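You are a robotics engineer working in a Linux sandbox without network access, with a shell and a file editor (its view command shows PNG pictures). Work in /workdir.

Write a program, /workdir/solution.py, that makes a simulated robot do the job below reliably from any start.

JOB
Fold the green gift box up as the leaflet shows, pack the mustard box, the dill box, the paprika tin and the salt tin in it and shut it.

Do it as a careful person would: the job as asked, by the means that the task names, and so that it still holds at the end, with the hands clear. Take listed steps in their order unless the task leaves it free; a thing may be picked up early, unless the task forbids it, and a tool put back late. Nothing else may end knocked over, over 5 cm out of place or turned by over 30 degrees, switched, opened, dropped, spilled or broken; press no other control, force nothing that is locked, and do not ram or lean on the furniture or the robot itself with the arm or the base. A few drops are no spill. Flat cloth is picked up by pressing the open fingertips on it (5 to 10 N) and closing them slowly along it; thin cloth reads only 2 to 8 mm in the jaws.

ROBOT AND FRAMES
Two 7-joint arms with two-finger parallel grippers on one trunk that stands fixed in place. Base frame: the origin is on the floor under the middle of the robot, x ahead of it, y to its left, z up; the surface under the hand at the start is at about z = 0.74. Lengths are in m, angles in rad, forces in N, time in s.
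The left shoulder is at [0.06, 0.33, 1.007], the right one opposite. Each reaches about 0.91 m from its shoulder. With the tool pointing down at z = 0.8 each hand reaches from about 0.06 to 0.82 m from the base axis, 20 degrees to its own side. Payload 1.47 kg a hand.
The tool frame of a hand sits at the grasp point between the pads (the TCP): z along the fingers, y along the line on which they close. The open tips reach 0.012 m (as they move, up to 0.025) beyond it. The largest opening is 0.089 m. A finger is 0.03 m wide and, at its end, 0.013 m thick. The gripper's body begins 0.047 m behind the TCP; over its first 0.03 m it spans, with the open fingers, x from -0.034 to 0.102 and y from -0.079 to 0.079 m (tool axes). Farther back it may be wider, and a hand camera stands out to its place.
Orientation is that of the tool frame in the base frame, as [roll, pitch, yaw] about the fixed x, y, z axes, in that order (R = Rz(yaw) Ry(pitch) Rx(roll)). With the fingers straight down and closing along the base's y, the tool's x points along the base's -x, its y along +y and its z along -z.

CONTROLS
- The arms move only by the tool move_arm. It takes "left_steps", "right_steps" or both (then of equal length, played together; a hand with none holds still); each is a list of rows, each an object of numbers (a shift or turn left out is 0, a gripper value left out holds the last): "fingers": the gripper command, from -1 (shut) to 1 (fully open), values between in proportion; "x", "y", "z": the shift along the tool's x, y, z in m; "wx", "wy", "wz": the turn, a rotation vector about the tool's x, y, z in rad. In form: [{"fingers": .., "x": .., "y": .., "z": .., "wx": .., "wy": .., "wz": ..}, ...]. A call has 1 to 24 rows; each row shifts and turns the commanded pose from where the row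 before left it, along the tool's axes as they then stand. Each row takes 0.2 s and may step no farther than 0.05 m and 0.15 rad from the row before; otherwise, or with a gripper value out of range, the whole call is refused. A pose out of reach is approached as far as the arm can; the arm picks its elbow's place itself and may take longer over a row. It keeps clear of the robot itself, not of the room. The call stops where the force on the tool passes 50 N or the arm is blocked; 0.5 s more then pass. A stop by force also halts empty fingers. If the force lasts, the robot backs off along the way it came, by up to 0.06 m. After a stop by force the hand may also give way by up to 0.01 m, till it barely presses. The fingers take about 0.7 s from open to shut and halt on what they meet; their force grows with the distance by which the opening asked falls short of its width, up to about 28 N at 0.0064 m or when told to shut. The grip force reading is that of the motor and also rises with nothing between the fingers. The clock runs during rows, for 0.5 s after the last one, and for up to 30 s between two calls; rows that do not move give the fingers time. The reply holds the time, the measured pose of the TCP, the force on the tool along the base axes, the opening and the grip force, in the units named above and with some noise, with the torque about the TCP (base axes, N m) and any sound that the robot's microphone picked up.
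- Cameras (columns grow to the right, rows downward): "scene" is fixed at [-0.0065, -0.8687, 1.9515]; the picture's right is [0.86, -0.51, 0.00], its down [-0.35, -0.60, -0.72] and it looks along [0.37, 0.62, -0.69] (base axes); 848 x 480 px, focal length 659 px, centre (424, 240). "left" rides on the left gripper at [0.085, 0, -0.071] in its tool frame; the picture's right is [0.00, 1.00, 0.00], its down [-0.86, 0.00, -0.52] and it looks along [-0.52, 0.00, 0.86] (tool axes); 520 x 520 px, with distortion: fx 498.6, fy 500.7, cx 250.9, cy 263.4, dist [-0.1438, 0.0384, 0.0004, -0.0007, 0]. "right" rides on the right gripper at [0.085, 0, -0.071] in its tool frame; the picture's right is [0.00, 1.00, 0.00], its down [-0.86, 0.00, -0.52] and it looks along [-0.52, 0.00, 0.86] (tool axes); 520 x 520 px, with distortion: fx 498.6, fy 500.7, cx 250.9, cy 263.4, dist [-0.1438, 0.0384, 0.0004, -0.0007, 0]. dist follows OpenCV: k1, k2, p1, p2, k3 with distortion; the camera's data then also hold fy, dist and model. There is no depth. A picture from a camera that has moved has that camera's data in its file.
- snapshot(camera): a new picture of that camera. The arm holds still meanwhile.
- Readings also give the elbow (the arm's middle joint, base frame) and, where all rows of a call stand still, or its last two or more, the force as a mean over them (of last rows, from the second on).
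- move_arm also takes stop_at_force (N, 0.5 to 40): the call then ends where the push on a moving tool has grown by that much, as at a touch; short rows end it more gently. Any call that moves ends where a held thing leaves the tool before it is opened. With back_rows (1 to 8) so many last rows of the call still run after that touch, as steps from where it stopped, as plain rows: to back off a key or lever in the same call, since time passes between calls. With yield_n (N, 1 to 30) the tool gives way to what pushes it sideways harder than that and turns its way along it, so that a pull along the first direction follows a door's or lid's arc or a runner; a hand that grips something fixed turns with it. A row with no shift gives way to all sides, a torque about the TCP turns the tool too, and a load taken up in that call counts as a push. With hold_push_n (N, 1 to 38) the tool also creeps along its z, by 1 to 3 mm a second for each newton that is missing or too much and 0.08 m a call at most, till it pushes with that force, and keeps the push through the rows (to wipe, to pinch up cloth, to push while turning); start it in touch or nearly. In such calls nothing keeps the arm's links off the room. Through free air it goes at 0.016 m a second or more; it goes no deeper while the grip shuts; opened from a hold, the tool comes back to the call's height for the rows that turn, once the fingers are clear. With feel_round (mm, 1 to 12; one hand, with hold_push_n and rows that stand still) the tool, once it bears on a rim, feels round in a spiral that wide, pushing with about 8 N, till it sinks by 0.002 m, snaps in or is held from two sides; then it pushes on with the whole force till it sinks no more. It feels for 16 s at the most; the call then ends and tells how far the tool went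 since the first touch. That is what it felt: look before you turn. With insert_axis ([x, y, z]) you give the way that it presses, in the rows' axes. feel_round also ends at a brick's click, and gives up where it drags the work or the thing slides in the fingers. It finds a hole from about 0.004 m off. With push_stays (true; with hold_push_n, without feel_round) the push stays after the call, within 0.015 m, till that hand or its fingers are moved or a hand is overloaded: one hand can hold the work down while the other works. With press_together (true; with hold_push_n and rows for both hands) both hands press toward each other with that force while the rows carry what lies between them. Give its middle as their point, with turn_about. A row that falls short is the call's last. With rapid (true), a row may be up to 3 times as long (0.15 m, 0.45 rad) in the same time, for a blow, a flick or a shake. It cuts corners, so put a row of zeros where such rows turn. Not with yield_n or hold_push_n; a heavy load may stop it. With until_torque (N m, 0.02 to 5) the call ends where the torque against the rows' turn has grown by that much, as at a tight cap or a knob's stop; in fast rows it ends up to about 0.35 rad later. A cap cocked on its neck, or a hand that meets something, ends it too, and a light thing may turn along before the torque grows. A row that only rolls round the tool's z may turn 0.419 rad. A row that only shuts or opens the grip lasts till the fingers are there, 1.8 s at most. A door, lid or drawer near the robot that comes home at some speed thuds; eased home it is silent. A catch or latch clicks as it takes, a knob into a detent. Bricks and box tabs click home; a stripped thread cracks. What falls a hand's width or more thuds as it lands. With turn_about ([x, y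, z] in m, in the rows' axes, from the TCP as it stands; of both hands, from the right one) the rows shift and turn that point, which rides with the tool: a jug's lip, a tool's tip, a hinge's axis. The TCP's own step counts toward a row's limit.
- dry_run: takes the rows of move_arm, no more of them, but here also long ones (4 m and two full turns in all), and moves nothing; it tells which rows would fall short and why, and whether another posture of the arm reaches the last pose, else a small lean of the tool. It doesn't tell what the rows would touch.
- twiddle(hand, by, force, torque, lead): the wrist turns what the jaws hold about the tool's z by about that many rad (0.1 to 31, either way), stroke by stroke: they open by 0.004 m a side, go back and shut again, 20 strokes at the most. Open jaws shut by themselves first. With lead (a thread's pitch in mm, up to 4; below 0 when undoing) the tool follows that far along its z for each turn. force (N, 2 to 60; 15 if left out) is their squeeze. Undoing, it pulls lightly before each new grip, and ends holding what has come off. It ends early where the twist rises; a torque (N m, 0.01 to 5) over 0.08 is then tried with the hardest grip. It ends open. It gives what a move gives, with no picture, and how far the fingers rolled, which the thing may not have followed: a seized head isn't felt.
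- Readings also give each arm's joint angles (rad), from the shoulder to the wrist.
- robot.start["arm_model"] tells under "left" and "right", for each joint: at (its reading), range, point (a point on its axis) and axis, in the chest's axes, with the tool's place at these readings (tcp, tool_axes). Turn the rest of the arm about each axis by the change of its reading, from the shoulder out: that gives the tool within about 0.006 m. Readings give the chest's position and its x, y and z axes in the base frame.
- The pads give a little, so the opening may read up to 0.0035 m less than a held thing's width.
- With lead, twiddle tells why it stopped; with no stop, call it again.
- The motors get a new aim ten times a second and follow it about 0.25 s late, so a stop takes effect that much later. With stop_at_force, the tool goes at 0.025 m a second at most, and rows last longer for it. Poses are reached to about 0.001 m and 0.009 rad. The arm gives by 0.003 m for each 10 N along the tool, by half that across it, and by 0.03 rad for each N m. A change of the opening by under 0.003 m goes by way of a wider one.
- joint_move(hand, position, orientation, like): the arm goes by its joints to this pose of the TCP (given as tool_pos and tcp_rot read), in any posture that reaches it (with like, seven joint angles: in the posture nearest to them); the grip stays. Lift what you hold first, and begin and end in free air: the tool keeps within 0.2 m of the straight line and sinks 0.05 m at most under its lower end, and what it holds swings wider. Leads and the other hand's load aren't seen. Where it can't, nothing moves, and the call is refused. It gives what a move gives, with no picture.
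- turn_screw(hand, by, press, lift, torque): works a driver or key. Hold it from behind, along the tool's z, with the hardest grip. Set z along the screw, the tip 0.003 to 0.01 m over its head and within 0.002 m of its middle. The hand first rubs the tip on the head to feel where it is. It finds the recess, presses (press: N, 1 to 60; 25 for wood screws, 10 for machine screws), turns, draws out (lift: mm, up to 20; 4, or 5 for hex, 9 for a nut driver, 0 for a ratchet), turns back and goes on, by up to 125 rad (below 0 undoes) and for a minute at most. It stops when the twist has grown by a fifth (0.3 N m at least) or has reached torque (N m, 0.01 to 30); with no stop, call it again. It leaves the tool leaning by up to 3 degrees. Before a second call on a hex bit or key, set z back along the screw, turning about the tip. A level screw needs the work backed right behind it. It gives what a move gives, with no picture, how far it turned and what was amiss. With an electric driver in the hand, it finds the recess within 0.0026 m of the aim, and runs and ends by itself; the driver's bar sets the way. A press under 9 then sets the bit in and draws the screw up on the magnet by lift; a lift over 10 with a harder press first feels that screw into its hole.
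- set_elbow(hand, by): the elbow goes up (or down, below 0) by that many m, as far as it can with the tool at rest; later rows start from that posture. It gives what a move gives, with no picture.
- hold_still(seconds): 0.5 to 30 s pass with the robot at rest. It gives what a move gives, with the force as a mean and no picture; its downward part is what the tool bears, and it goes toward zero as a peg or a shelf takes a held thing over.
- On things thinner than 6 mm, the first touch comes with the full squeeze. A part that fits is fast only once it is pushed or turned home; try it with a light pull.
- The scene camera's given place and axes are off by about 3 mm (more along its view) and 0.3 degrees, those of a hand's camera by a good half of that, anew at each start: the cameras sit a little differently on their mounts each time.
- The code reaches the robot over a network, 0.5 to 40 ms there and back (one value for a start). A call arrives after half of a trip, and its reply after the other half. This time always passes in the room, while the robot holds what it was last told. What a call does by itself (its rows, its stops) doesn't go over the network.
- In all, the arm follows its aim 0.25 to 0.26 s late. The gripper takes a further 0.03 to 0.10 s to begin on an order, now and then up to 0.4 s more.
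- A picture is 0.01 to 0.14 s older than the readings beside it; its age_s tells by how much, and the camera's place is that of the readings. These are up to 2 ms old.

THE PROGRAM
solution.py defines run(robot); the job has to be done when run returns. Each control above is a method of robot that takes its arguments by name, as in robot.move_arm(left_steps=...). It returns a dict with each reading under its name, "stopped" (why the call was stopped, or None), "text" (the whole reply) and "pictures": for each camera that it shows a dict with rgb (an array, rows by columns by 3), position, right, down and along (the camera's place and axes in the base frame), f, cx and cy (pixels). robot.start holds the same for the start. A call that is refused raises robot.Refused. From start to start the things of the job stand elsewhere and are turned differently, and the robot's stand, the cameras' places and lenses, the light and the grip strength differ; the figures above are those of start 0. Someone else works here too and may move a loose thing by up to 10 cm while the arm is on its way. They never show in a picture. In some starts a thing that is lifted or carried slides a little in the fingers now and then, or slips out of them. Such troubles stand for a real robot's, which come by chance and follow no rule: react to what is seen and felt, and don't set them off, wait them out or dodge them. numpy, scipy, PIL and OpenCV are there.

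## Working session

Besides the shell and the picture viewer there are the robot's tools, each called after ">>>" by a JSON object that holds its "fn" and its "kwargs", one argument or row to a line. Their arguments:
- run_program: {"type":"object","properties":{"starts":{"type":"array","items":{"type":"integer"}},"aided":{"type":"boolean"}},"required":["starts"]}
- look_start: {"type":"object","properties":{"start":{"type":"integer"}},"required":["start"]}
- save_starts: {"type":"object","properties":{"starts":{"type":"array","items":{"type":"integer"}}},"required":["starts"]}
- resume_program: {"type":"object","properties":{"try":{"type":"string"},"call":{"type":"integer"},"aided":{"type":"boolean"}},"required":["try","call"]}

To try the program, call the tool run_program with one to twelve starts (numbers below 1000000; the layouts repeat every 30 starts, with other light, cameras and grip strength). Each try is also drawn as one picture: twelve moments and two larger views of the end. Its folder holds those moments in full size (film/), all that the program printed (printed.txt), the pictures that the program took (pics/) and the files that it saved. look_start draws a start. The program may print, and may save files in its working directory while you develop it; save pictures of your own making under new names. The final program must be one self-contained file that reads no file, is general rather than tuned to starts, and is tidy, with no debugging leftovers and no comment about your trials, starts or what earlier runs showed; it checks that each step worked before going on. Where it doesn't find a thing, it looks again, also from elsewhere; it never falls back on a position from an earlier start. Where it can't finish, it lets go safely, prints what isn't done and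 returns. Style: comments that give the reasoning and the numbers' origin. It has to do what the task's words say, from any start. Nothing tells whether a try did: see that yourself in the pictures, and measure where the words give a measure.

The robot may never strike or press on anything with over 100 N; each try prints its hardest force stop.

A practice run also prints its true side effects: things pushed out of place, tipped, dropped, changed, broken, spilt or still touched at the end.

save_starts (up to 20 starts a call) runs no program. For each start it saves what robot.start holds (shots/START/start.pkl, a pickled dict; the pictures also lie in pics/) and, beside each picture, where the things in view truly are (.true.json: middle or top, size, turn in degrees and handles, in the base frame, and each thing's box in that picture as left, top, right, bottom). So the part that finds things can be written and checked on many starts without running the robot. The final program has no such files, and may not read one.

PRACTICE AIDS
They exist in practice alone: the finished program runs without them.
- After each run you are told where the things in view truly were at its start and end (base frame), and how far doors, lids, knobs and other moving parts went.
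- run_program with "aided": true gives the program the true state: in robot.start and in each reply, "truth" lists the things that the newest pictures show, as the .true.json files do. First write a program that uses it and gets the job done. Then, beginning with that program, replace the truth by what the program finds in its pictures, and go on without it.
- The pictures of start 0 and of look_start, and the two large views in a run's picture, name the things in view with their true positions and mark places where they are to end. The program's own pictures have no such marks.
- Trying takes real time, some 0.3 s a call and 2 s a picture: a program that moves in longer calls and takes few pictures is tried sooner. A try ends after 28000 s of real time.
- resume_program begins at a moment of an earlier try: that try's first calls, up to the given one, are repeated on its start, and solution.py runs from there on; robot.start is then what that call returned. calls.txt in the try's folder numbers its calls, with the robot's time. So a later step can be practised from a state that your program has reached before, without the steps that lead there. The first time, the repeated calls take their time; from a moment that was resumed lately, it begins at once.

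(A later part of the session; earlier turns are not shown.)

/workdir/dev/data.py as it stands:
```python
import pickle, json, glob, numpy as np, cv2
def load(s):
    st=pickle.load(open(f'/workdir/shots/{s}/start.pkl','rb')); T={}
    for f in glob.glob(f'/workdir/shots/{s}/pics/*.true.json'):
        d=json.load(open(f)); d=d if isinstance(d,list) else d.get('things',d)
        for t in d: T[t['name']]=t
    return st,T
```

```bash
cd /workdir; cat src/d_scene.py src/y_fixed.py src/z_dev.py; cat dev/mk.sh dev/pl.sh dev/sum.sh dev/ed.py
```

```text
# ---------------------------------------------------------------------------
# The scene: what is known of the things on the table, and the ways to look at
# them and to get to them.
# ---------------------------------------------------------------------------

SIDE_OF = {"left": 1, "right": -1}      # the sign of y on that hand's side


def view_pose(target, heading, towards, tilt):
    """The camera 430 mm from the target, from where it takes in the whole blank. The fingers point
    towards the heading, 31 degrees off the line of sight."""
    along = leaning(towards, tilt)
    R = axes(along, heading) @ turn(V, 31.2)
    return Pose(target - 430 * along - R @ vec(85, 0, -71), R, 89)


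class Scene:
    def __init__(self, robot):
        self.arms = Arms(robot)
        self.shifts = dict.fromkeys(("left", "right", "scene"), np.zeros(3))
        self.busy = set()       # hands that are at work on something
        self.box = None
        self.edge = None        # x of the table's front edge
        self.tray = None        # x, y, yaw
        self.spices = {}        # x, y, yaw of those that have been found and not yet taken

    # Keeping clear.

    def obstacles(self):
        """The leaflet, which leans at the back of the table, and the tray with its spices."""
        blocks = []
        if self.edge is not None:
            R = turn(V, 20)
            blocks.append(Block(vec(self.edge + 410, 200, TABLE) + R @ (100, 0, 160), R, vec(100, 350, 160)))
        if self.tray is not None:
            half = vec(*TRAY_SIZE[:2], SPICE_TOP - TABLE) / 2
            blocks.append(Block(vec(*self.tray[:2], TABLE + half[2]), turn(UP, self.tray[2]), half))
        return blocks

    def blocks(self):
        table = Block(vec(0, 0, TABLE - 50), np.eye(3), vec(2000, 2000, 50))
        return [table] + self.obstacles() + (card_blocks(self.box) if self.box else [])

    def rim(self):
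        """The tray's rim as a string of small balls."""
        corners = rectangle(*TRAY_SIZE[:2]) @ turn(UP, self.tray[2])[:2, :2].T + self.tray[:2]
        return np.array([(*point, TABLE + 8, 3) for i in range(4) for point in np.linspace(corners[i - 1], corners[i], 25)])

    def tray_gap(self, box):
        return gap_to_blocks(self.rim(), card_blocks(box))

    def effort(self, hand, poses):
        """The arm's worst strain on its way through the poses; infinite if it can't get through."""
        chain = self.arms.chains[hand]
        if min(gap_to_blocks(hand_balls(pose), self.obstacles()) for pose in poses) < 8:
            return math.inf
        postures = chain.follow(poses)
        return max(map(chain.strain, postures)) if postures else math.inf

    # Getting about.

    def park(self, hand):
        pose = Pose(vec(380, 440 * SIDE_OF[hand], 1040), axes(-UP, U))
        if np.linalg.norm(self.arms.aim[hand].p - pose.p) > 10:
            self.arms.travel(hand, pose, self.blocks())

    def go(self, hand, pose, holding=False):
        if OTHER[hand] not in self.busy:
            self.park(OTHER[hand])
        self.arms.travel(hand, pose, self.blocks(), holding)

    def reach(self, hand, pose, back=50):
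        """Goes behind a pose at the box, makes sure that the box is still there, and comes up along the fingers."""
        self.go(hand, backed(pose, back))
        if not self.busy and box_moved(self.picture(hand), self.box):
            thought = self.box
            self.survey(hand)
            if np.linalg.norm(self.box.origin - thought.origin) > 5 or abs(self.box.yaw - thought.yaw) > 3:
                raise Failed("the box is no longer where it was")
            self.go(hand, backed(pose, back))
        self.busy.add(hand)
        self.arms.move(hand, [pose], 25)

    def withdraw(self, hand, by=70):
        self.arms.move(hand, [backed(self.arms.aim[hand], by)])
        self.busy.discard(hand)

    def let_go(self):
        """Takes both hands off whatever they are doing; the one that holds the work down goes last."""
        for hand in sorted(self.busy, key=lambda hand: hand in self.arms.holding):
            if self.arms.opening(hand) > 1.5:
                self.arms.grip(hand, min(self.arms.opening(hand) + 25, 89))
            self.withdraw(hand, 100)

    # Looking.

    def picture(self, camera):
        data = self.arms.call("snapshot", camera=camera)["pictures"][camera]
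        return Picture(data, np.vstack([self.arms.balls(hand) for hand in OTHER]), self.shifts[camera])

    def look_at(self, hand, target, towards=None, least_tilt=0, turns=(0, 40, -40)):
        """A picture from as nearly above the target as the arm can manage, or None. The camera stands
        off towards the shoulder unless told otherwise."""
        chain, other = self.arms.chains[hand], OTHER[hand]
        away = unit((target - chain.shoulder) * [1, 1, 0])
        for tilt, angle in itertools.product(range(least_tilt, 46, 10), turns):
            pose = view_pose(target, turn(UP, angle) @ away, -away if towards is None else towards, tilt)
            q = chain.solve(pose)
            if q is None or chain.strain(q) > DOABLE:
                continue
            if other not in self.busy or gap_between(chain.balls(q, 89), self.arms.balls(other)) > 30:
                self.go(hand, pose)
                return self.picture(hand)
        return None

    def sweep(self, first=()):
        """Pictures of these spots, and then of the whole table, part by part."""
        for x, y in [*first, *((620, y) for y in (-200, -450, 50, 300))]:
            picture = self.look_at("left" if y > 150 else "right", vec(x, y, TABLE))
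            if picture:
                yield picture

    def find_blank(self):
        """Finds the flat blank, and with its help the cameras' errors and the table's edge."""
        def views():
            yield [self.picture(camera) for camera in self.shifts]
            for picture in self.sweep():
                yield [picture, self.picture("scene")]

        for pictures in views():
            self.box = search_box(pictures, Box(0, 0, 0), range(-180, 180, 6))
            if self.box:
                middle = self.box.to_base((0, 40, 0))
                pictures = [self.look_at("left", middle, turns=(110, -110)), self.look_at("left", middle), self.look_at("right", middle)]
                result = all(pictures) and calibrated(pictures, ("left", "left", "right"), self.box)
                if result:
                    self.box, shifts = result
                    self.shifts.update(shifts)
                    self.edge = table_edge(pictures)
                    return
        raise Failed("the flat box is not to be seen")

    def find_spices(self, names, near):
        """Looks near a spot, then wherever one of them has turned up, then all over the table."""
        missing = list(names)
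        for picture in self.sweep([near]):
            middle = picture.middle(SPICE_TOP)
            found = {name: search_spice(picture, SPICES[name], SPICE_TOP, middle, 230) for name in missing}
            self.spices.update({name: place for name, place in found.items() if place is not None})
            missing = [name for name in missing if found[name] is None]
            if not missing:
                return
        raise Failed(f"the {missing[0]} is not to be seen")

    def find_tray(self):
        """Finds the spices, which are first sought beside the blank, and the tray round them."""
        self.find_spices(SPICES, (self.edge + 230, self.box.y - 400))
        middle = np.mean([place[:2] for place in self.spices.values()], axis=0)
        self.tray = search_tray([next(self.sweep([middle]))], middle)

    def survey(self, hand, creases=(), least_tilt=0):
        """Measures anew where the box is and how far these creases are folded. Returns the picture."""
        if self.box.folds.get("back", 0) > 60:      # the raised lid creeps, and each degree of it would look like 1 mm
            creases = list(dict.fromkeys([*creases, "lid"]))
        for viewer, tilt in ((hand, least_tilt), (OTHER[hand], least_tilt), (hand, 30), (OTHER[hand], 30)):
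            corners = np.vstack(card_faces(self.box, UP))
            middle = (corners.min(0) + corners.max(0)) / 2
            middle = np.mean([middle, middle, *(block.middle for block in card_blocks(self.box, creases))], axis=0)
            picture = self.look_at(viewer, middle, vec(-0.5, SIDE_OF[viewer], 0), tilt) or self.look_at(viewer, middle)
            box = picture and (measure_box([picture], self.box, creases)
                               or search_box([picture], self.box, self.box.yaw + np.arange(-45, 46, 5), creases))
            if box:
                self.box = box
                return picture
            self.let_go()
        raise Failed("the box is not to be seen, or not in the shape that it should have")

FIXED = {'arm_model': {'left': {'at': [0.69482, -0.24417, -0.24295, 2.07485, -0.06039, 1.30463, -2.66634], 'range': [[-3.05433, 3.05433], [-2.02458, 2.05949], [-3.05433, 3.05433], [-0.05236, 3.15905], [-3.05433, 3.05433], [-1.65806, 3.10669], [-3.05433, 3.05433]], 'point': [[0.06, 0.33, 0.0], [0.06, 0.33, 0.0], [0.0056, 0.3753, 0.2843], [0.0517, 0.3534, 0.2966], [0.3658, 0.1972, 0.2811], [0.3658, 0.1972, 0.2811], [0.4334, 0.1624, 0.1841]], 'axis': [[0.0, 0.0, -1.0], [0.6403, 0.7681, 0.0], [0.1857, -0.1548, -0.9703], [0.4422, 0.895, -0.0581], [-0.858, 0.4411, 0.2632], [0.4572, 0.8894, 0.0001], [0.0001, -0.0001, 1.0]], 'slides': [False, False, False, False, False, False, False], 'tcp': [0.4334, 0.1624, 0.0343], 'tool_axes': [[-1.0, -0.0004, 0.0001], [-0.0004, 1.0, 0.0001], [-0.0001, 0.0001, -1.0]]}, 'right': {'at': [1.39557, -0.60493, -0.784, 2.05722, -0.41347, 1.54217, -2.42095], 'range': [[-3.05433, 3.05433], [-2.02458, 2.05949], [-3.05433, 3.05433], [-0.05236, 3.15905], [-3.05433, 3.05433], [-1.65806, 3.10669], [-3.05433, 3.05433]], 'point': [[0.06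, -0.33, 0.0], [0.06, -0.33, 0.0], [0.0309, -0.4941, 0.241], [0.0728, -0.4704, 0.2622], [0.352, -0.2665, 0.3233], [0.352, -0.2665, 0.3233], [0.4091, -0.2163, 0.2263]], 'axis': [[0.0, 0.0, 1.0], [-0.9847, 0.1744, 0.0], [-0.0992, -0.5599, 0.8226], [-0.5959, 0.6955, 0.4016], [0.7509, 0.6598, -0.0286], [-0.6601, 0.7512, -0.0001], [0.0001, 0.0, -1.0]], 'slides': [False, False, False, False, False, False, False], 'tcp': [0.4091, -0.2163, 0.0765], 'tool_axes': [[-1.0, -0.0004, -0.0001], [-0.0004, 1.0, 0.0], [0.0001, 0.0, -1.0]]}}, 'chest position': [-0.0, -0.0, 1.0071], 'chest axes': [[1.0, 0.0004, 0.0], [-0.0004, 1.0, 0.0], [0.0, 0.0, 1.0]]}


import os, time, sys, pickle
np.set_printoptions(precision=1, suppress=True, linewidth=170)
START = int(os.getcwd().split('start')[-1]) if 'start' in os.getcwd() else -1
SUBSTITUTE = True
def log(*a):
    with open('log.txt', 'a') as f: f.write(' '.join(map(str, a)) + '\n')
NAMES = {'front wall': 'front', 'back wall': 'back', 'lid': 'lid', 'tuck flap': 'tuck'}
for s_, n_ in ((-1, 'left'), (1, 'right')):
    for a_, b_ in (('front ear', 'front ear'), ('back ear', 'back ear'), ('lid wing', 'wing'), ('outer wall', 'outer'), ('wall top', 'strip'), ('inner wall', 'inner')):
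        NAMES[n_ + ' ' + a_] = (b_, s_)
SHORT = {v: ''.join(w[0] for w in k.split()) for k, v in NAMES.items()}
TRUE_NAME = {v: k for k, v in NAMES.items()}
I_ = lambda v: ','.join('%d' % round(float(x)) for x in v)
class Spy:
    """passes calls on, collects truth"""
    def __init__(s, robot):
        s.r = robot; s.start = dict(robot.start); s.Refused = robot.Refused; s.truth = {}; s.n = 0; s.seen = {}; s.lines = set(); s.kept = []
        for k, v in FIXED.items(): s.start.setdefault(k, v)
        s.take(robot.start); s.scene = None; s.places = {}
    def take(s, r):
        s.fresh = []
        for t in r.get('truth', []):
            n = t['name'].replace('green gift box ', ''); s.truth[n] = t; s.fresh.append(n)
        for line in r.get('text', '').split('\n'):
            if not re.match(r'(t|chest \w+|(left|right)_(tool_pos|tcp_rot|ft_force|wrist_torque|opening|gripper_force|joint angles|elbow|mean force)):', line) and line.strip():
                key = re.sub(r'[-\d.]+', '', line)
                if key not in s.lines or 'heard' in line or 'reach' in line:
                    s.lines.add(key); log('   TEXT', line[:160])
        if r.get('stopped') and 'as was asked' not in r['stopped']: log('   STOP', r['stopped'][:100])
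        return r
    def changes(s):
        T = s.truth; out = []
        for n in T:
            if 'now' in T[n] and n in NAMES and abs(T[n]['now'] - s.seen.get(n, 0)) >= 0.9:
                s.seen[n] = T[n]['now']; out.append('%s=%.0f' % (SHORT[NAMES[n]], s.seen[n]))
            if n in SPICES and 'centre' in T[n]:
                p = 1000 * np.array(T[n]['centre'])
                if np.abs(p - s.places.setdefault(n, p)).max() > 2.5:
                    s.places[n] = p; out.append('%s@%s/%.0f' % (n[0], I_(s.scene.box.from_base(p)), T[n].get('tilt', 0)))
        return ' '.join(out)
    def true_place(s):
        b = s.truth.get('green gift box')
        return None if not b else vec(1000 * b['centre'][0], 1000 * b['centre'][1], b['yaw'])
    def off(s, B):
        p = s.true_place()
        return '' if p is None or B is None else 'box ' + I_([*B.from_base([*p[:2], TABLE])[:2], wrap(p[2] - B.yaw), s.truth['green gift box'].get('tilt', 0)])
    def __getattr__(s, name):
        def f(**kw):
            s.n += 1
            r = s.take(getattr(s.r, name)(**kw))
            chain, fr = [], sys._getframe(1)
            while fr:
                chain.append(fr); fr = fr.f_back
            names = [c.f_code.co_name for c in chain]
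            via = [n for n in names if n not in ('call', 'send', 'f', 'survey_', 'carry_out', 'carry_out_', 'run', 'run_', 'done_', 'act_', '<module>')][:3]
            line = next((c.f_lineno for c in chain if c.f_code.co_name in ('act', 'slide_box')), 0)
            B = s.scene.box if s.scene and s.scene.box else Box(0, 0, 0)
            if name == 'snapshot':
                log('%d snap %s %s' % (s.n, kw['camera'], '<'.join(via[1:])), s.changes())
            else:
                h = 'left' if 'left_steps' in kw else 'right' if 'right_steps' in kw else s.hand
                s.hand = h
                R = Rotation.from_euler('xyz', r[h + '_tcp_rot']).as_matrix(); o = 1000 * r[h + '_opening']
                tip = 1000 * np.array(r[h + '_tool_pos']) + R[:, 2] * tip_length(min(o, 89))
                log('%d t%.0f %s:%d %s' % (s.n, r['t'], '<'.join(via[:2]), line, h[0]), I_(B.from_base(tip)), 'F', I_(np.array(r[h + '_ft_force']) @ B.R), 'o%.0f' % o,
                    'H%.0f' % r[OTHER[h] + '_ft_force'][2], s.off(B), s.changes())
            return r
        return f
    hand = "left"; step = None
def state_of(scene):
    B = scene.box
    return dict(box=B and (B.x, B.y, B.yaw, dict(B.folds)), edge=scene.edge, tray=scene.tray, spices=dict(scene.spices), shifts=dict(scene.shifts), busy=set(scene.busy))
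_init, _picture, _survey, _carry_out, _run, _find_blank, _find_tray, _best_place = Scene.__init__, Scene.picture, Scene.survey, carry_out, run, Scene.find_blank, Scene.find_tray, best_place
def init_(s, robot):
    _init(s, robot); robot.scene = s
Scene.__init__ = init_
def picture_(s, camera):
    spy = s.arms.robot; p = _picture(s, camera); names = []; fr = sys._getframe(1)
    while fr: names.append(fr.f_code.co_name); fr = fr.f_back
    spy.kept.append(dict(n=spy.n, camera=camera, balls=np.vstack([s.arms.balls(h) for h in OTHER]), state=state_of(s), truth=dict(spy.truth), fresh=list(spy.fresh), via=names[:6], step=getattr(spy, 'step', None)))
    pickle.dump(spy.kept, open('kept.pkl', 'wb'))
    return p
Scene.picture = picture_
def survey_(s, hand, creases=(), *a, **k):
    spy = s.arms.robot; t = time.process_time(); before = s.box; failure = None
    try: p = _survey(s, hand, creases, *a, **k)
    except Failed as e:
        if not (SUBSTITUTE and spy.truth): raise
        failure = e; p = s.picture(hand)
    spy.kept[-1]['creases'] = list(creases); spy.kept[-1]['result'] = state_of(s)['box']
    if s.box.folds.get('back', 0) > 60: creases = list(dict.fromkeys([*creases, 'lid']))
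    true = {c: spy.truth[TRUE_NAME[c]]['now'] for c in creases if TRUE_NAME[c] in spy.fresh}
    log('SURVEY', I_([s.box.x, s.box.y, s.box.yaw]), spy.off(s.box), ' '.join('%s=%.0f(%s)' % (SHORT[c], s.box.folds.get(c, 0), '%.0f' % true[c] if c in true else '?') for c in creases), 'cpu%.1f' % (time.process_time() - t))
    if SUBSTITUTE and spy.truth:
        place = spy.true_place(); wrong = {c: a for c, a in true.items() if abs(a - s.box.folds.get(c, 0)) > 15}
        if failure or wrong or np.linalg.norm(place[:2] - (s.box.x, s.box.y)) > 6:
            log('VISION-ERR', failure, wrong)
            s.box = before.at(place[0], place[1], before.yaw + wrap(place[2] - before.yaw)).folded(true)
    return p
Scene.survey = survey_
def find_blank_(s):
    _find_blank(s); log('BLANK', I_([s.box.x, s.box.y, s.box.yaw]), s.arms.robot.off(s.box), 'edge', s.edge, s.shifts['left'], s.shifts['right'], 'cpu%.0f' % time.process_time())
Scene.find_blank = find_blank_
def find_tray_(s):
    _find_tray(s); T = s.arms.robot.truth
    log('TRAY', s.tray, *(n[0] + ' ' + (I_(p[:2] - 1000 * np.array(T[n]['centre'][:2])) if n in T else I_(p)) for n, p in s.spices.items()), 'cpu%.0f' % time.process_time())
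Scene.find_tray = find_tray_
def best_place(scene, steps):
    t = time.process_time(); b = _best_place(scene, steps); log('PLACE', I_([b.x, b.y, b.yaw]), 'cpu%.1f' % (time.process_time() - t)); return b
def carry_out(scene, steps):
    spy = scene.arms.robot; spy.step = steps[0].name
    log('STEP', steps[0].name, 'call', spy.n, 'cpu%.0f' % time.process_time())
    spy.__dict__.setdefault('states', {})[spy.n] = dict(state_of(scene), left=len(steps), holding=dict(scene.arms.holding)); pickle.dump(spy.states, open('states.pkl', 'wb'))
    return _carry_out(scene, steps)
def failed_init(s, m):
    Exception.__init__(s, m)
    if 'come out' not in m: log('FAILED', m)
Failed.__init__ = failed_init
def run(robot):
    spy = Spy(robot)
    try: (experiment if 'experiment' in globals() else _run)(spy)
    finally: log('END cpu%.0f' % time.process_time())
#!/bin/bash
# mk.sh [experiment.py ...] : dev build
cd /workdir; cat src/[a-h]_*.py src/y_fixed.py src/z_dev.py "$@" > solution.py; python -c "import ast;ast.parse(open('solution.py').read())"; date +%T
#!/bin/bash
# pl.sh STARTS... : kinematic dry run, two at a time
cd /workdir; export OMP_NUM_THREADS=1
echo "$@" | tr ' ' '\n' | xargs -P2 -I{} sh -c 'python dev/plan.py {} > /tmp/plan_{}.txt 2>&1'
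for s in "$@"; do grep -v J7 /tmp/plan_$s.txt | tail -${TAIL:-400} | cut -c1-420 | awk '/HANDS|UNREACH|jump/{n[$1 $2]++; if(n[$1 $2]>2) next} {print}' | tail -7; done
#!/bin/bash
# sum.sh RUN START : the outline of a try's log
grep -E "^(STEP|PLACE|SURVEY|FAILED|END|BLANK|TRAY|VISION)|STOP|heard" /workdir/runs/$1_start$2/log.txt | grep -v "held thing" | cut -c1-${3:-125} | sed 's/ cpu[0-9.]*$//; s/^SURVEY [-0-9,]* box/S/; s/^STEP /# /; s/VISION-ERR/VERR/; s/   TEXT heard://; s/the box is not to be seen.*should have/UNSEEN/; s/   STOP stopped in//' | awk '/^#/{printf "\n%s",$0; next} {printf " | %s",$0}'; echo
def sub(name, old, new, count=1):
    import glob
    path = glob.glob('/workdir/src/%s_*.py' % name)[0]
    s = open(path).read()
    assert s.count(old) == count, (path, old[:60], s.count(old))
    open(path, 'w').write(s.replace(old, new))
def between(name, first, last, new):
    """replaces from `first` up to (not including) `last`"""
    import glob
    path = glob.glob('/workdir/src/%s_*.py' % name)[0]
    s = open(path).read()
    assert s.count(first) == 1, (first, s.count(first))
    i = s.index(first); j = s.index(last, i + 1) if last else len(s)
    open(path, 'w').write(s[:i] + new + s[j:])
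```

```bash
cd /workdir; for s in 0 29; do echo == $s; awk '/^STEP bend/{p=1} p' runs/034_start$s/log.txt | head -42 | cut -c1-150; done; echo == 20; awk '/^STEP roll the right/{p=1} p' runs/034_start20/log.txt | head -50 | cut -c1-150
```

```text
== 0
STEP bend the lid's wings and tuck flap call 311 cpu65
312 t690 move<travel:1628 r 168,87,172 F 1,0,-1 o60 H-0 box -1,-1,0,0 
313 t692 move<travel:1628 r 150,110,129 F 0,0,0 o60 H-0 box -1,-1,0,0 
314 snap right picture_<reach 
315 t694 move<reach:1628 r 78,100,114 F 0,0,0 o60 H0 box -1,-1,0,0 
316 t695 move<grip:1629 r 74,99,115 F 0,-1,3 o4 H1 box -1,0,0,0 l=-38
317 t697 move<act:1630 r 77,55,130 F -2,2,4 o4 H-0 box 1,-1,-1,0 l=0
318 t703 move<travel:1632 l -165,87,142 F 0,1,0 o38 H4 box 1,-1,-1,0 m@-31,4,12/0 d@38,1,12/0 p@35,5,30/0 s@-31,4,30/0
319 t703 move<travel:1632 l -164,97,138 F 0,0,0 o38 H4 box 1,-1,-1,0 
320 t704 move<reach:1632 l -126,97,126 F 0,0,-1 o38 H5 box 1,-1,-1,0 
321 t709 move<fold_wing:1632 l -71,53,130 F -10,0,-2 o11 H7 box 21,-11,9,0 m@-12,-14,12/0 d@56,-4,12/0 p@53,-1,30/0 s@-11,-14,30/0 l=-1 rlw=9 llw=7
322 t710 move<fold_wing:1632 l -71,54,130 F -10,0,-2 o0 H5 box 17,-7,6,0 m@-16,-8,12/0 d@53,-1,12/0 p@50,2,30/0 s@-15,-8,30/0 rlw=7 llw=11
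323 t711 move<grip:1633 r 84,58,127 F 6,1,3 o38 H-1 box 20,-10,7,0 m@-12,-11,12/0 d@57,-4,12/0 p@55,-1,30/0 s@-9,-13,30/0 rlw=2 llw=8
324 t712 move<withdraw:1634 r 158,54,151 F 0,1,0 o38 H-0 box 25,-13,7,0 m@-6,-15,12/0 d@62,-7,12/0 p@60,-4,30/0 s@-4,-16,30/0 l=-4 llw=6
325 t713 move<travel:1635 r 164,95,139 F 0,0,0 o38 H-1 box 26,-14,7,0 l=-5
326 t714 move<reach:1635 r 125,99,129 F 0,1,0 o38 H-0 box 26,-14,7,0 
327 t719 move<fold_wing:1635 r 75,55,127 F 17,-2,3 o11 H-0 box -13,-34,-4,0 m@-44,-33,12/0 d@25,-37,12/0 p@24,-35,30/0 s@-41,-35,30/0 l=-10 rlw=7 llw=
328 t720 move<fold_wing:1635 r 74,58,128 F 15,-1,2 o0 H1 box -6,-32,1,0 m@-37,-33,12/0 d@32,-32,12/0 p@30,-30,30/0 s@-34,-36,30/0 l=-13 rlw=18 llw=21
329 t722 move<leave_lid:1636 l -63,38,129 F 0,2,-1 o86 H1 box 18,-76,28,3 m@-4,-95,18/3 d@53,-59,15/3 p@52,-58,33/3 s@0,-95,36/3 l=-10 rlw=34 llw=-61
330 t723 move<withdraw:1636 l -169,35,156 F 0,0,-2 o88 H1 box -137,-125,-1,19 m@-163,-134,24/19 d@-97,-130,13/19 p@-83,-164,19/20 s@-144,-164,31/19 l=
331 t728 move<travel:1638 l -28,75,261 F 0,0,0 o0 H-0 box -289,-10,62,90 m@-284,-23,36/90 d@-248,46,36/90 p@-233,36,26/90 s@-256,-7,26/90 rwt=81 riw=9
332 t729 move<travel:1638 l -14,83,266 F 0,0,1 o0 H-1 box -289,-10,62,90 
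333 t730 move<reach:1638 l -14,86,215 F 0,0,0 o0 H0 box -289,-10,62,90 
334 t733 move<act:1639 l -16,30,165 F -1,-1,0 o0 H0 box -289,-10,62,90 llw=-24
335 t738 wait<act:1640 l -16,30,164 F 0,0,0 o0 H0 box -289,-10,62,90 
336 t739 move<act:1641 l -16,48,209 F 1,0,0 o0 H-0 box -289,-10,62,90 
337 t740 move<withdraw:1643 l -16,48,299 F 0,0,0 o0 H1 box -289,-10,62,90 
338 t744 move<travel:1644 l -303,-100,271 F 1,0,0 o0 H-1 box -289,-10,62,90 
339 t746 move<act:1646 r 65,13,111 F 1,1,0 o0 H-1 box -289,-10,62,90 
340 t750 wait<act:1647 r 65,13,111 F 0,0,0 o0 H1 box -289,-10,62,90 
341 t752 move<act:1648 r 64,40,127 F 0,0,0 o0 H-2 box -289,-10,62,90 
342 t753 move<leave_lid:1650 r 63,24,122 F 0,-1,0 o88 H0 box -289,-10,62,90 
343 t754 move<withdraw:1650 r 170,16,152 F 0,0,1 o88 H0 box -289,-10,62,90 
344 t760 move<travel:0 r 157,-70,378 F -1,1,0 o88 H-0 box -289,-10,62,90 
345 snap right picture_<look_at 
346 t766 move<travel:0 r 578,-99,286 F -1,0,1 o88 H0 box -289,-10,62,90 
347 t769 move<travel:0 l -151,-77,382 F 0,0,0 o89 H0 box -289,-10,62,90 
348 snap left picture_<look_at 
349 t776 move<travel:0 l -305,-101,289 F 0,1,0 o89 H-0 box -289,-10,62,90 
350 t780 move<travel:0 r 157,-70,374 F -1,-1,0 o88 H0 box -289,-10,62,90 
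351 snap right picture_<look_at 
352 t786 move<travel:0 r 575,-100,288 F 1,0,0 o88 H-1 box -289,-10,62,90 
== 29
STEP bend the lid's wings and tuck flap call 285 cpu47
286 t624 move<travel:1628 r 138,77,195 F 1,0,-1 o60 H0 box 1,0,0,0 
287 t627 move<travel:1628 r 151,112,130 F 1,0,0 o60 H-0 box 1,0,0,0 
288 snap right picture_<reach 
289 t629 move<reach:1628 r 78,98,115 F 0,0,0 o60 H0 box 1,0,0,0 
290 t630 move<grip:1629 r 75,97,114 F -1,-1,0 o3 H-0 box 1,1,0,0 rlw=-0
291 t633 move<act:1630 r 76,57,129 F 0,1,0 o3 H-0 box 3,2,-1,0 l=-2
292 t638 move<travel:1632 l -164,98,138 F 0,-1,0 o39 H-0 box 3,2,0,0 
293 t639 move<reach:1632 l -126,98,128 F 0,0,0 o39 H-1 box 3,2,0,0 
294 t645 move<fold_wing:1632 l -63,52,128 F 0,-1,0 o11 H0 box 4,1,0,0 m@-36,2,12/0 p@35,-1,30/0 s@-30,-1,30/0 llw=162 rlw=1
295 t646 move<fold_wing:1632 l -63,54,128 F -1,0,0 o6 H-1 box 4,1,0,0 llw=172
296 t647 move<grip:1633 r 77,57,129 F -1,0,-1 o38 H0 box 4,0,0,0 
297 t648 move<withdraw:1634 r 158,57,151 F 0,0,0 o38 H-0 box 5,1,0,1 d@38,-1,13/1 l=-3
298 t649 move<travel:1635 r 164,97,138 F -2,-1,0 o38 H-1 box 5,1,1,1 
299 t650 move<reach:1635 r 126,97,129 F -1,0,0 o38 H-0 box 5,1,0,1 
300 t656 move<fold_wing:1635 r 63,52,128 F -1,1,-1 o11 H0 box 4,-1,0,0 d@38,-4,12/0 p@35,-4,30/0 s@-29,-4,30/0 rlw=164
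301 t656 move<fold_wing:1635 r 63,55,128 F 1,-1,0 o7 H-0 box 4,0,0,0 rlw=172
302 t658 move<leave_lid:1636 l -62,39,129 F 1,-1,0 o89 H0 box 4,1,0,0 llw=103
303 t659 move<withdraw:1636 l -168,38,156 F 1,0,0 o89 H-0 box 4,1,0,0 
304 t664 move<travel:1638 l -45,61,249 F -1,-1,0 o0 H0 box 4,1,-1,0 
305 t666 move<travel:1638 l -15,85,265 F -1,1,0 o0 H0 box 4,1,-1,0 
306 t667 move<reach:1638 l -16,85,215 F -1,-1,0 o0 H-0 box 4,1,-1,0 
307 t670 move<act:1639 l -15,30,171 F 1,1,3 o0 H-0 box 4,0,0,0 m@-36,-1,12/0 tf=106
308 t674 wait<act:1640 l -15,30,170 F -1,0,4 o0 H0 box 4,0,0,0 
309 t676 move<act:1641 l -16,48,208 F 0,0,-1 o0 H-0 box 4,1,-1,0 tf=60
310 t678 move<withdraw:1643 l -16,49,297 F -1,0,0 o0 H0 box 4,1,-1,0 
311 t680 move<travel:1644 l -304,-173,276 F 0,-1,-1 o0 H-1 box 4,0,-1,0 
312 t683 move<act:1646 r 63,13,112 F 0,1,1 o7 H-1 box 3,1,-1,0 l=37
313 t687 wait<act:1647 r 63,13,112 F 0,0,0 o7 H-0 box 3,1,-1,0 
314 t689 move<act:1648 r 63,41,126 F 0,1,0 o7 H-0 box 3,2,-1,0 l=11
315 t690 move<leave_lid:1650 r 62,24,123 F 0,-1,0 o89 H-0 box 1,1,-2,0 m@-39,0,12/0 d@34,-4,12/0 p@32,-5,30/0 s@-32,-4,30/0 l=7 rlw=104
316 t692 move<withdraw:1650 r 168,18,151 F -1,0,0 o89 H0 box 1,1,-2,0 
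317 t697 move<travel:0 r 150,-61,338 F 0,-1,0 o89 H0 box 1,1,-2,0 
318 t698 move<travel:0 r 156,-74,378 F 0,-1,0 o89 H-1 box 1,1,-2,0 
319 snap right picture_<look_at 
SURVEY 559,139,-90 box 1,-2,-1,0 llw=105(103) rlw=104(104) tf=60(60) l=7(7) cpu0.9
STEP shut the lid call 319 cpu49
320 t703 move<travel:1694 r 56,96,76 F 0,0,0 o0 H0 box 1,-2,-1,0 
321 snap right picture_<reach 
322 t704 move<reach:1694 r 23,79,41 F 0,0,0 o0 H0 box 1,-2,-1,0 
323 t705 move<act:1695 r 24,71,40 F 0,1,0 o0 H-0 box 1,-2,-1,0 
324 t709 move<travel:1696 l 30,36,246 F 1,-1,0 o44 H-1 box 1,-2,-1,0 
== 20
STEP roll the right side wall over the ears call 171 cpu36
172 t388 move<travel:1421 r 270,-21,102 F 0,0,0 o56 H22 box 1,-1,0,0 
173 t389 move<reach:1421 r 248,-20,46 F 0,-1,0 o56 H21 box 1,-1,0,0 
174 t393 move<follow:1421 r 99,-22,84 F 2,0,1 o57 H21 box 1,-1,0,0 rfe=90 row=90 rwt=26 riw=12 rbe=90
175 t395 move<follow:1421 r 77,-23,56 F 1,-1,0 o63 H21 box 1,-1,0,0 rwt=76 riw=10
176 t398 move<follow:1421 r 76,-22,39 F -1,-1,2 o52 H21 box 1,-1,0,0 rwt=99 riw=15
177 t399 move<follow:1421 r 83,-22,29 F -2,1,1 o41 H22 box 1,-1,0,0 riw=39
178 t404 wait<roll:1421 r 83,-22,29 F -2,-1,1 o41 H22 box 1,-1,0,0 
179 t406 move<follow:1421 r 90,-22,24 F -5,0,0 o23 H21 box 1,-1,0,0 row=89 rwt=98 riw=63
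180 t407 move<follow:1427 r 94,-24,28 F -4,-1,-4 o16 H22 box 2,-2,0,0 rwt=79 riw=90
181 t408 move<grip:1428 r 96,-22,30 F 0,-1,-6 o12 H24 box 2,0,0,0 rwt=70 riw=106
182 t410 touch<act:1429 r 96,-19,26 F 6,-5,11 o12 H21 box 2,0,0,0 row=90 rwt=69 riw=108
183 t412 move<grip:1430 r 96,-20,26 F 0,0,0 o16 H23 box 2,0,0,0 rwt=70
184 t413 move<follow:1427 r 95,-22,29 F 2,-1,0 o13 H23 box 2,0,0,0 row=90 rwt=72 riw=102
185 t414 move<grip:1428 r 95,-22,29 F 3,1,0 o13 H23 box 2,0,0,0 riw=104
186 t416 touch<act:1429 r 95,-21,24 F 6,-3,16 o14 H22 box 2,0,0,0 row=90 rwt=70 riw=105
187 t418 move<grip:1430 r 96,-21,24 F 0,1,0 o16 H22 box 2,0,0,0 
188 t419 move<grip:1431 r 96,-21,26 F 0,0,0 o50 H24 box 2,0,0,0 
189 t420 move<withdraw:1432 r 94,-23,85 F 0,0,0 o50 H24 box 2,0,0,0 
190 t421 move<travel:1434 r 94,-22,96 F 0,0,-1 o0 H24 box 2,0,0,0 
191 t422 move<reach:1434 r 94,-22,67 F 0,0,0 o0 H24 box 2,0,0,0 
192 t424 touch<act:1435 r 94,-22,66 F 1,0,1 o0 H22 box 2,0,0,0 
193 t425 move<withdraw:1436 r 94,-23,135 F 0,1,-1 o0 H23 box 2,0,0,0 
194 t428 move<travel:0 r 39,15,387 F 1,0,1 o89 H22 box 2,0,0,0 
195 snap right picture_<look_at 
SURVEY 532,140,-90 box 0,-2,0,0 row=89(?) riw=98(105) l=-42(-37) cpu1.0
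196 t432 move<travel:1421 r 183,-22,110 F 0,1,0 o89 H23 box 0,-2,0,0 
197 t433 move<reach:1421 r 140,-21,69 F 0,1,0 o89 H23 box 0,-2,0,0 
198 t436 move<follow:1421 r 78,-22,54 F 0,0,0 o62 H22 box 0,-2,0,0 
199 t438 move<follow:1421 r 77,-22,39 F 0,0,0 o51 H23 box 0,-2,0,0 
200 t440 move<follow:1421 r 82,-22,28 F 0,-1,0 o40 H22 box 0,-2,0,0 
201 t444 wait<roll:1421 r 82,-22,27 F 0,-1,0 o40 H23 box 0,-2,0,0 
202 t446 move<follow:1421 r 93,-22,24 F 0,0,0 o21 H21 box 0,-2,0,0 
203 t448 move<follow:1427 r 94,-22,32 F -2,2,-1 o12 H22 box 0,-2,0,0 
204 t448 move<grip:1428 r 94,-23,32 F -2,-1,0 o12 H23 box 0,-2,0,0 
205 t451 touch<act:1429 r 94,-20,25 F 0,-2,10 o11 H22 box 0,-2,0,0 riw=107
206 t452 move<grip:1430 r 94,-20,25 F 0,1,1 o16 H23 box 0,-2,0,0 
207 t454 move<follow:1427 r 95,-23,28 F -1,0,0 o12 H22 box 0,-2,0,0 
208 t455 move<grip:1428 r 94,-23,28 F -2,-1,0 o11 H22 box 0,-2,0,0 
209 t457 touch<act:1429 r 94,-20,22 F 2,-2,10 o11 H23 box 0,-2,0,0 
210 t458 move<grip:1430 r 94,-20,22 F 1,0,0 o15 H24 box 0,-2,0,0 
211 t459 move<grip:1431 r 94,-20,23 F -1,0,-1 o50 H22 box 0,-2,0,0 
212 t460 move<withdraw:1432 r 95,-23,86 F 1,0,0 o50 H23 box 0,-2,0,0 
213 t462 move<travel:1434 r 95,-23,96 F 0,0,0 o0 H23 box 0,-2,0,0 
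214 t463 move<reach:1434 r 94,-23,68 F 0,1,0 o0 H22 box 0,-2,0,0 
215 t465 touch<act:1435 r 94,-22,66 F 1,-1,1 o0 H23 box -1,-2,0,0 
216 t466 move<withdraw:1436 r 94,-22,135 F 0,0,-1 o0 H23 box -1,-2,0,0 
217 t469 move<travel:0 r 39,16,385 F 0,-1,-1 o89 H22 box -1,-2,0,0 
218 snap right picture_<look_at 
SURVEY 531,142,-90 box 1,-1,0,0 row=88(?) riw=98(108) l=-39(-37) cpu0.6
```

```bash
cd /workdir; cat runs/034_start1/log.txt | cut -c1-220 | tail -32; cat runs/034_start1/printed.txt; cat dev/plan.py | head -120
```

```text
22 t67 move<travel:1204 l -40,49,56 F 0,0,0 o0 H-1 box 1,0,0,0 
23 snap left picture_<reach 
24 t69 move<reach:1204 l -40,22,12 F 0,1,-1 o0 H0 box 1,0,0,0 
   TEXT left_still pressing with: 29.3
25 t72 push<hold_down:1204 l -41,21,10 F -1,0,34 o0 H0 box 1,0,0,0 
26 t77 move<travel:1205 r 384,-178,237 F -1,0,0 o0 H34 box 1,0,0,0 
27 t82 move<travel:1205 r 40,-210,115 F 0,0,0 o0 H34 box 1,0,0,0 
28 t84 move<travel:1205 r -25,-140,62 F 0,0,0 o0 H34 box 1,0,0,0 
29 t85 move<reach:1205 r -25,-140,11 F -1,0,0 o0 H34 box 1,0,0,0 
30 t86 move<find_edge:1208 r -24,-141,5 F 0,0,1 o0 H34 box 1,0,0,0 
31 t87 touch<find_edge:1208 r -25,-141,-5 F 0,0,0 o0 H34 box 1,0,0,0 
32 t88 move<find_edge:1208 r -24,-141,0 F 0,0,1 o0 H34 box 1,0,0,0 
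33 t90 push<find_edge:1208 r -25,-132,0 F -1,-1,1 o0 H34 box 1,0,0,0 
34 t91 push<find_edge:1208 r -25,-132,0 F -1,-13,2 o0 H34 box 1,0,0,0 
35 t93 push<lift_edge:1209 r -24,-131,11 F -1,-10,-2 o0 H33 box 2,1,0,0 fw=10
36 t94 push<lift_edge:1209 r -24,-125,28 F 2,-12,2 o0 H34 box 2,1,0,0 fw=27
37 t95 move<act:1210 r -25,-134,26 F 0,1,0 o0 H33 box 2,1,0,0 fw=7
38 t96 move<act:1212 r -25,-137,2 F 0,2,0 o0 H33 box 2,1,0,0 
39 t98 push<act:1213 r -25,-132,1 F 1,0,-1 o0 H34 box 2,1,0,0 
40 t99 push<act:1214 r -25,-131,2 F 0,-8,1 o0 H34 box 2,1,0,0 
41 t100 push<lift_edge:1215 r -25,-128,17 F 2,-13,2 o0 H34 box 2,1,0,0 fw=21
42 t102 push<lift_edge:1215 r -25,-117,34 F 4,-14,6 o0 H33 box 2,1,0,0 fw=41
   TEXT right hand out of reach, approached as far as the arm can: row 3 (row 3: the arm would meet the other arm; short by 0.003 m and 0.0 rad)
43 t103 move<act:1216 r -27,-98,38 F -1,-4,2 o0 H34 box 2,1,0,0 fw=65
FAILED the right hand was sent out of its reach
   TEXT right hand out of reach, approached as far as the arm can: row 1 (row 1: the arm would meet the other arm; short by 0.033 m and 0.0 rad)
44 t103 move<withdraw:0 r -27,-97,38 F -1,-4,2 o0 H33 box 2,1,0,0 
FAILED the right hand was sent out of its reach
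   TEXT right hand out of reach, approached as far as the arm can: row 1 (row 1: the arm would meet the other arm; short by 0.033 m and 0.0 rad)
45 t104 move<withdraw:0 r -27,-97,38 F 0,-4,2 o0 H33 box 2,1,0,0 
FAILED the right hand was sent out of its reach
END cpu25
Stopped, as the right hand was sent out of its reach. Not done: raise the front wall, lift the back wall, crease the back wall, fold in the left ears, fold in the right ears, lift the right side wall, roll the right side wall over the ears, lift the left side wall, roll the left side wall over the ears, pack the mustard box, pack the dill box, pack the paprika tin, pack the salt tin, bend the lid's wings and tuck flap, shut the lid.
The hands are not quite out of the way, as the right hand was sent out of its reach.
# runs the whole job on a kinematic stand-in (no vision, no physics): reach, collisions, number of carries
import sys,glob,json,time; sys.path.insert(0,'/workdir/dev')
import numpy as np
from fake import Fake
import v0
from data import load
import os
SMOKE=os.environ.get('SMOKE')
if SMOKE: os.makedirs('/tmp/smoke',exist_ok=True); os.chdir('/tmp/smoke'); os.system('rm -f /tmp/smoke/*')
def test(start,move=None,verbose=False):
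    S={}
    for f in ['/workdir/solution.py'] if SMOKE else sorted(glob.glob('/workdir/src/[a-h]_*.py')): exec(compile(open(f).read(),f,'exec'),S)
    st,T=load(start); b,_=v0.true_box(T); f=Fake(S,start); f.hands=5
    Scene,Arms,Box=S['Scene'],S['Arms'],S['Box']; out=[]
    sp={n:np.array([1000*T[n]['centre'][0],1000*T[n]['centre'][1],T[n]['yaw']]) for n in S['SPICES']}
    if move is not None: b=Box(b.x+move[0],b.y+move[1],b.yaw)
    if not SMOKE: Scene.picture=lambda s,c: type('P',(),{'middle':lambda s,z:np.zeros(3)})()
    S['box_moved']=lambda *a: False
    S['search_box']=lambda *a: Box(b.x,b.y,b.yaw)
    S['calibrated']=lambda p,c,box:(box,{})
    S['table_edge']=lambda p: json.load(open('/workdir/dev/edges.json'))[str(start)]
    S['measure_box']=lambda p,box,c: box
    names={id(v):k for k,v in S['SPICES'].items()}
    S['search_spice']=lambda p,spice,*a: sp[names[id(spice)]]
    S['search_tray']=lambda p,m: np.r_[m,sp['dill box'][2]-3]
    g=Arms.grip
    def grip(s,h,o):
        g(s,h,o); c=sys._getframe(1); s.clicks+=1
        return c.f_locals['self'].spice.width if c.f_code.co_name=='take' else 3
    Arms.grip=grip
    le=S['RaiseFront'].lift_edge
    def lift(s,*a):
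        fo=Arms.force; Arms.force=lambda s_,h: -20*a[0].inwards*(sys._getframe(1).f_code.co_name=='lift_edge'); le(s,*a); Arms.force=fo
    S['RaiseFront'].lift_edge=lift
    Arms.touch_=Arms.touch; Arms.touch=lambda s,*a: s.touch_(*a) or True
    bp=S['best_place']
    def best_place(scene,steps):
        t=time.time(); r=bp(scene,steps); out.append('%s@%.0f,%.0f,%.0f[%.0fs]'%(type(steps[0]).__name__[:6]+('%+d'%steps[0].side),r.x-scene.edge,r.y,r.yaw,time.time()-t)); return r
    S['best_place']=best_place
    pl=S['RaiseFront'].plan
    def plan(s):
        t=time.time(); r=pl(s)
        if r is None: out.append('drag'); return r
        z=-r[3].R[:,2]@s.box.R; tip=s.box.from_base(r[3].p+r[3].R[:,2]*24.5)
        out.append('%s a%.0f>%.0f c%d H(%.0f,%.0f) az%.0f l%.0f c%d[%.0fs]'%('lr'[r[0]>0],r[1].crease[0],r[2].crease[0],r[1].camera,tip[0],tip[1],np.degrees(np.arctan2(z[1],z[0])),np.degrees(np.arccos(z[2])),np.sign(r[3].R[:,0]@(z*[1,1,0]@s.box.R.T)),time.time()-t)); return r
    S['RaiseFront'].plan=plan
    pp=S['Pack'].plan
    def pplan(s):
        r=pp(s); out.append('%s%d/g%.0f'%(s.spice_name[0],r[1],s.gap(r[0]))); return r
    S['Pack'].plan=pplan
    sa=S['ShutLid'].act
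    def sact(s): out.append('shut%d'%s.along); sa(s)
    S['ShutLid'].act=sact
    F=S['Failed']
    def init(s,m): Exception.__init__(s,m); ('come out' in m) or out.append('!!'+m)
    if not SMOKE: F.__init__=init
    S['print']=lambda m: out.append('' if 'folded, packed' in m else m[:90])
    t=time.time(); S['run'](f)
    print(start,'t%.0f cpu%.0f'%(f.r['t'],time.time()-t),' '.join(out),flush=True)
if __name__=='__main__':
    for a in sys.argv[1:]: test(int(a))
```

```bash
cd /workdir; ls runs/034_start1 runs/034_start1/film; sed -n 40,46p runs/034_start1/calls.txt | cut -c1-400; cat dev/fake.py
```

```text
runs/034_start1:
calls.txt
film
film.png
kept.pkl
log.txt
pics
printed.txt
solution.py
states.pkl

runs/034_start1/film:
00_0s.png
01_0s.png
02_18s.png
03_23s.png
04_36s.png
05_41s.png
06_65s.png
07_72s.png
08_82s.png
09_88s.png
10_100s.png
11_104s.png
40 98.8 s move_arm
41 100.2 s move_arm
42 101.5 s move_arm
43 102.6 s move_arm
44 103.3 s move_arm
45 104.1 s move_arm
# kinematic stand-in for the robot: checks reach and row limits offline
import pickle, numpy as np, cv2, json, glob, os, sys
from scipy.spatial.transform import Rotation as Rot
class Fake:
    class Refused(Exception): pass
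    def __init__(s, S, start):
        s.S=S; s.start=pickle.load(open(f'/workdir/shots/{start}/start.pkl','rb')); s.r={k:v for k,v in s.start.items() if k not in('pictures',)}
        T={}
        for f in glob.glob(f'/workdir/shots/{start}/pics/*.true.json'):
            d=json.load(open(f)); d=d if isinstance(d,list) else d.get('things',d)
            for t in d: T[t['name']]=t
        s.T=T
        if os.environ.get('AIDED'): s.start['truth']=list(T.values())
        s.ch={h:S['Chain'](s.start['arm_model'][h],s.start['chest position'],s.start['chest axes']) for h in('left','right')}
        s.trace=[]; s.hook=None; s.hands=float(os.environ.get("HANDS",12))
    def move_arm(s,left_steps=None,right_steps=None,**kw):
        for h,rows in(('left',left_steps),('right',right_steps)):
            if not rows: continue
            assert len(rows)<=24
            p=np.array(s.r[h+'_tool_pos']);R=Rot.from_euler('xyz',s.r[h+'_tcp_rot']).as_matrix();q=np.array(s.r[h+'_joint angles'])
            for r in rows:
                d=np.array([r.get(k,0) for k in'xyz']);w=np.array([r.get('w'+k,0) for k in'xyz'])
                assert np.linalg.norm(d)<=0.05 and np.linalg.norm(w)<=0.15,(d,w)
                p=p+R@d;R=R@cv2.Rodrigues(w)[0]
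                q1=s.ch[h].near(s.S['Pose'](p*1000,R),q)
                if q1 is None: print('  UNREACHABLE',h,p.round(3),q.round(2))
                else:
                    if np.abs(q1-q).max()>1.15: print('  jump',h,p.round(3),(q1-q).round(2))
                    q=q1
                if 'fingers' in r: s.r[h+'_opening']=(r['fingers']+1)*0.0445
                s.r['t']+=0.2
                o='left' if h=='right' else 'right'
                g=s.S['gap_between'](s.ch[h].balls(q,s.r[h+'_opening']*1000),s.ch[o].balls(np.array(s.r[o+'_joint angles']),s.r[o+'_opening']*1000))
                if g<s.hands: print('  HANDS',h,'t%.0f'%s.r['t'],p.round(3),'gap %.0f'%g)
                if abs(q[6])>2.85: print('  J7',h,'t%.0f'%s.r['t'],q.round(2))
                if s.hook: s.hook(h,p*1000,R,s.r[h+'_opening']*1000,q)
            s.r[h+'_tool_pos']=p;s.r[h+'_tcp_rot']=Rot.from_matrix(R).as_euler('xyz');s.r[h+'_joint angles']=q
            s.r[h+'_ft_force']=[0,0,0.]
            if kw.get('push_stays'): s.r[h+'_ft_force']=[0,0,kw['hold_push_n']]
        s.r['t']+=0.5
        return dict(s.r,stopped=None,text='')
    def hold_still(s,seconds): s.r['t']+=seconds; return dict(s.r,stopped=None,text='')
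    def snapshot(s,camera): return dict(pictures={camera:s.start['pictures'][camera]},text='')
```

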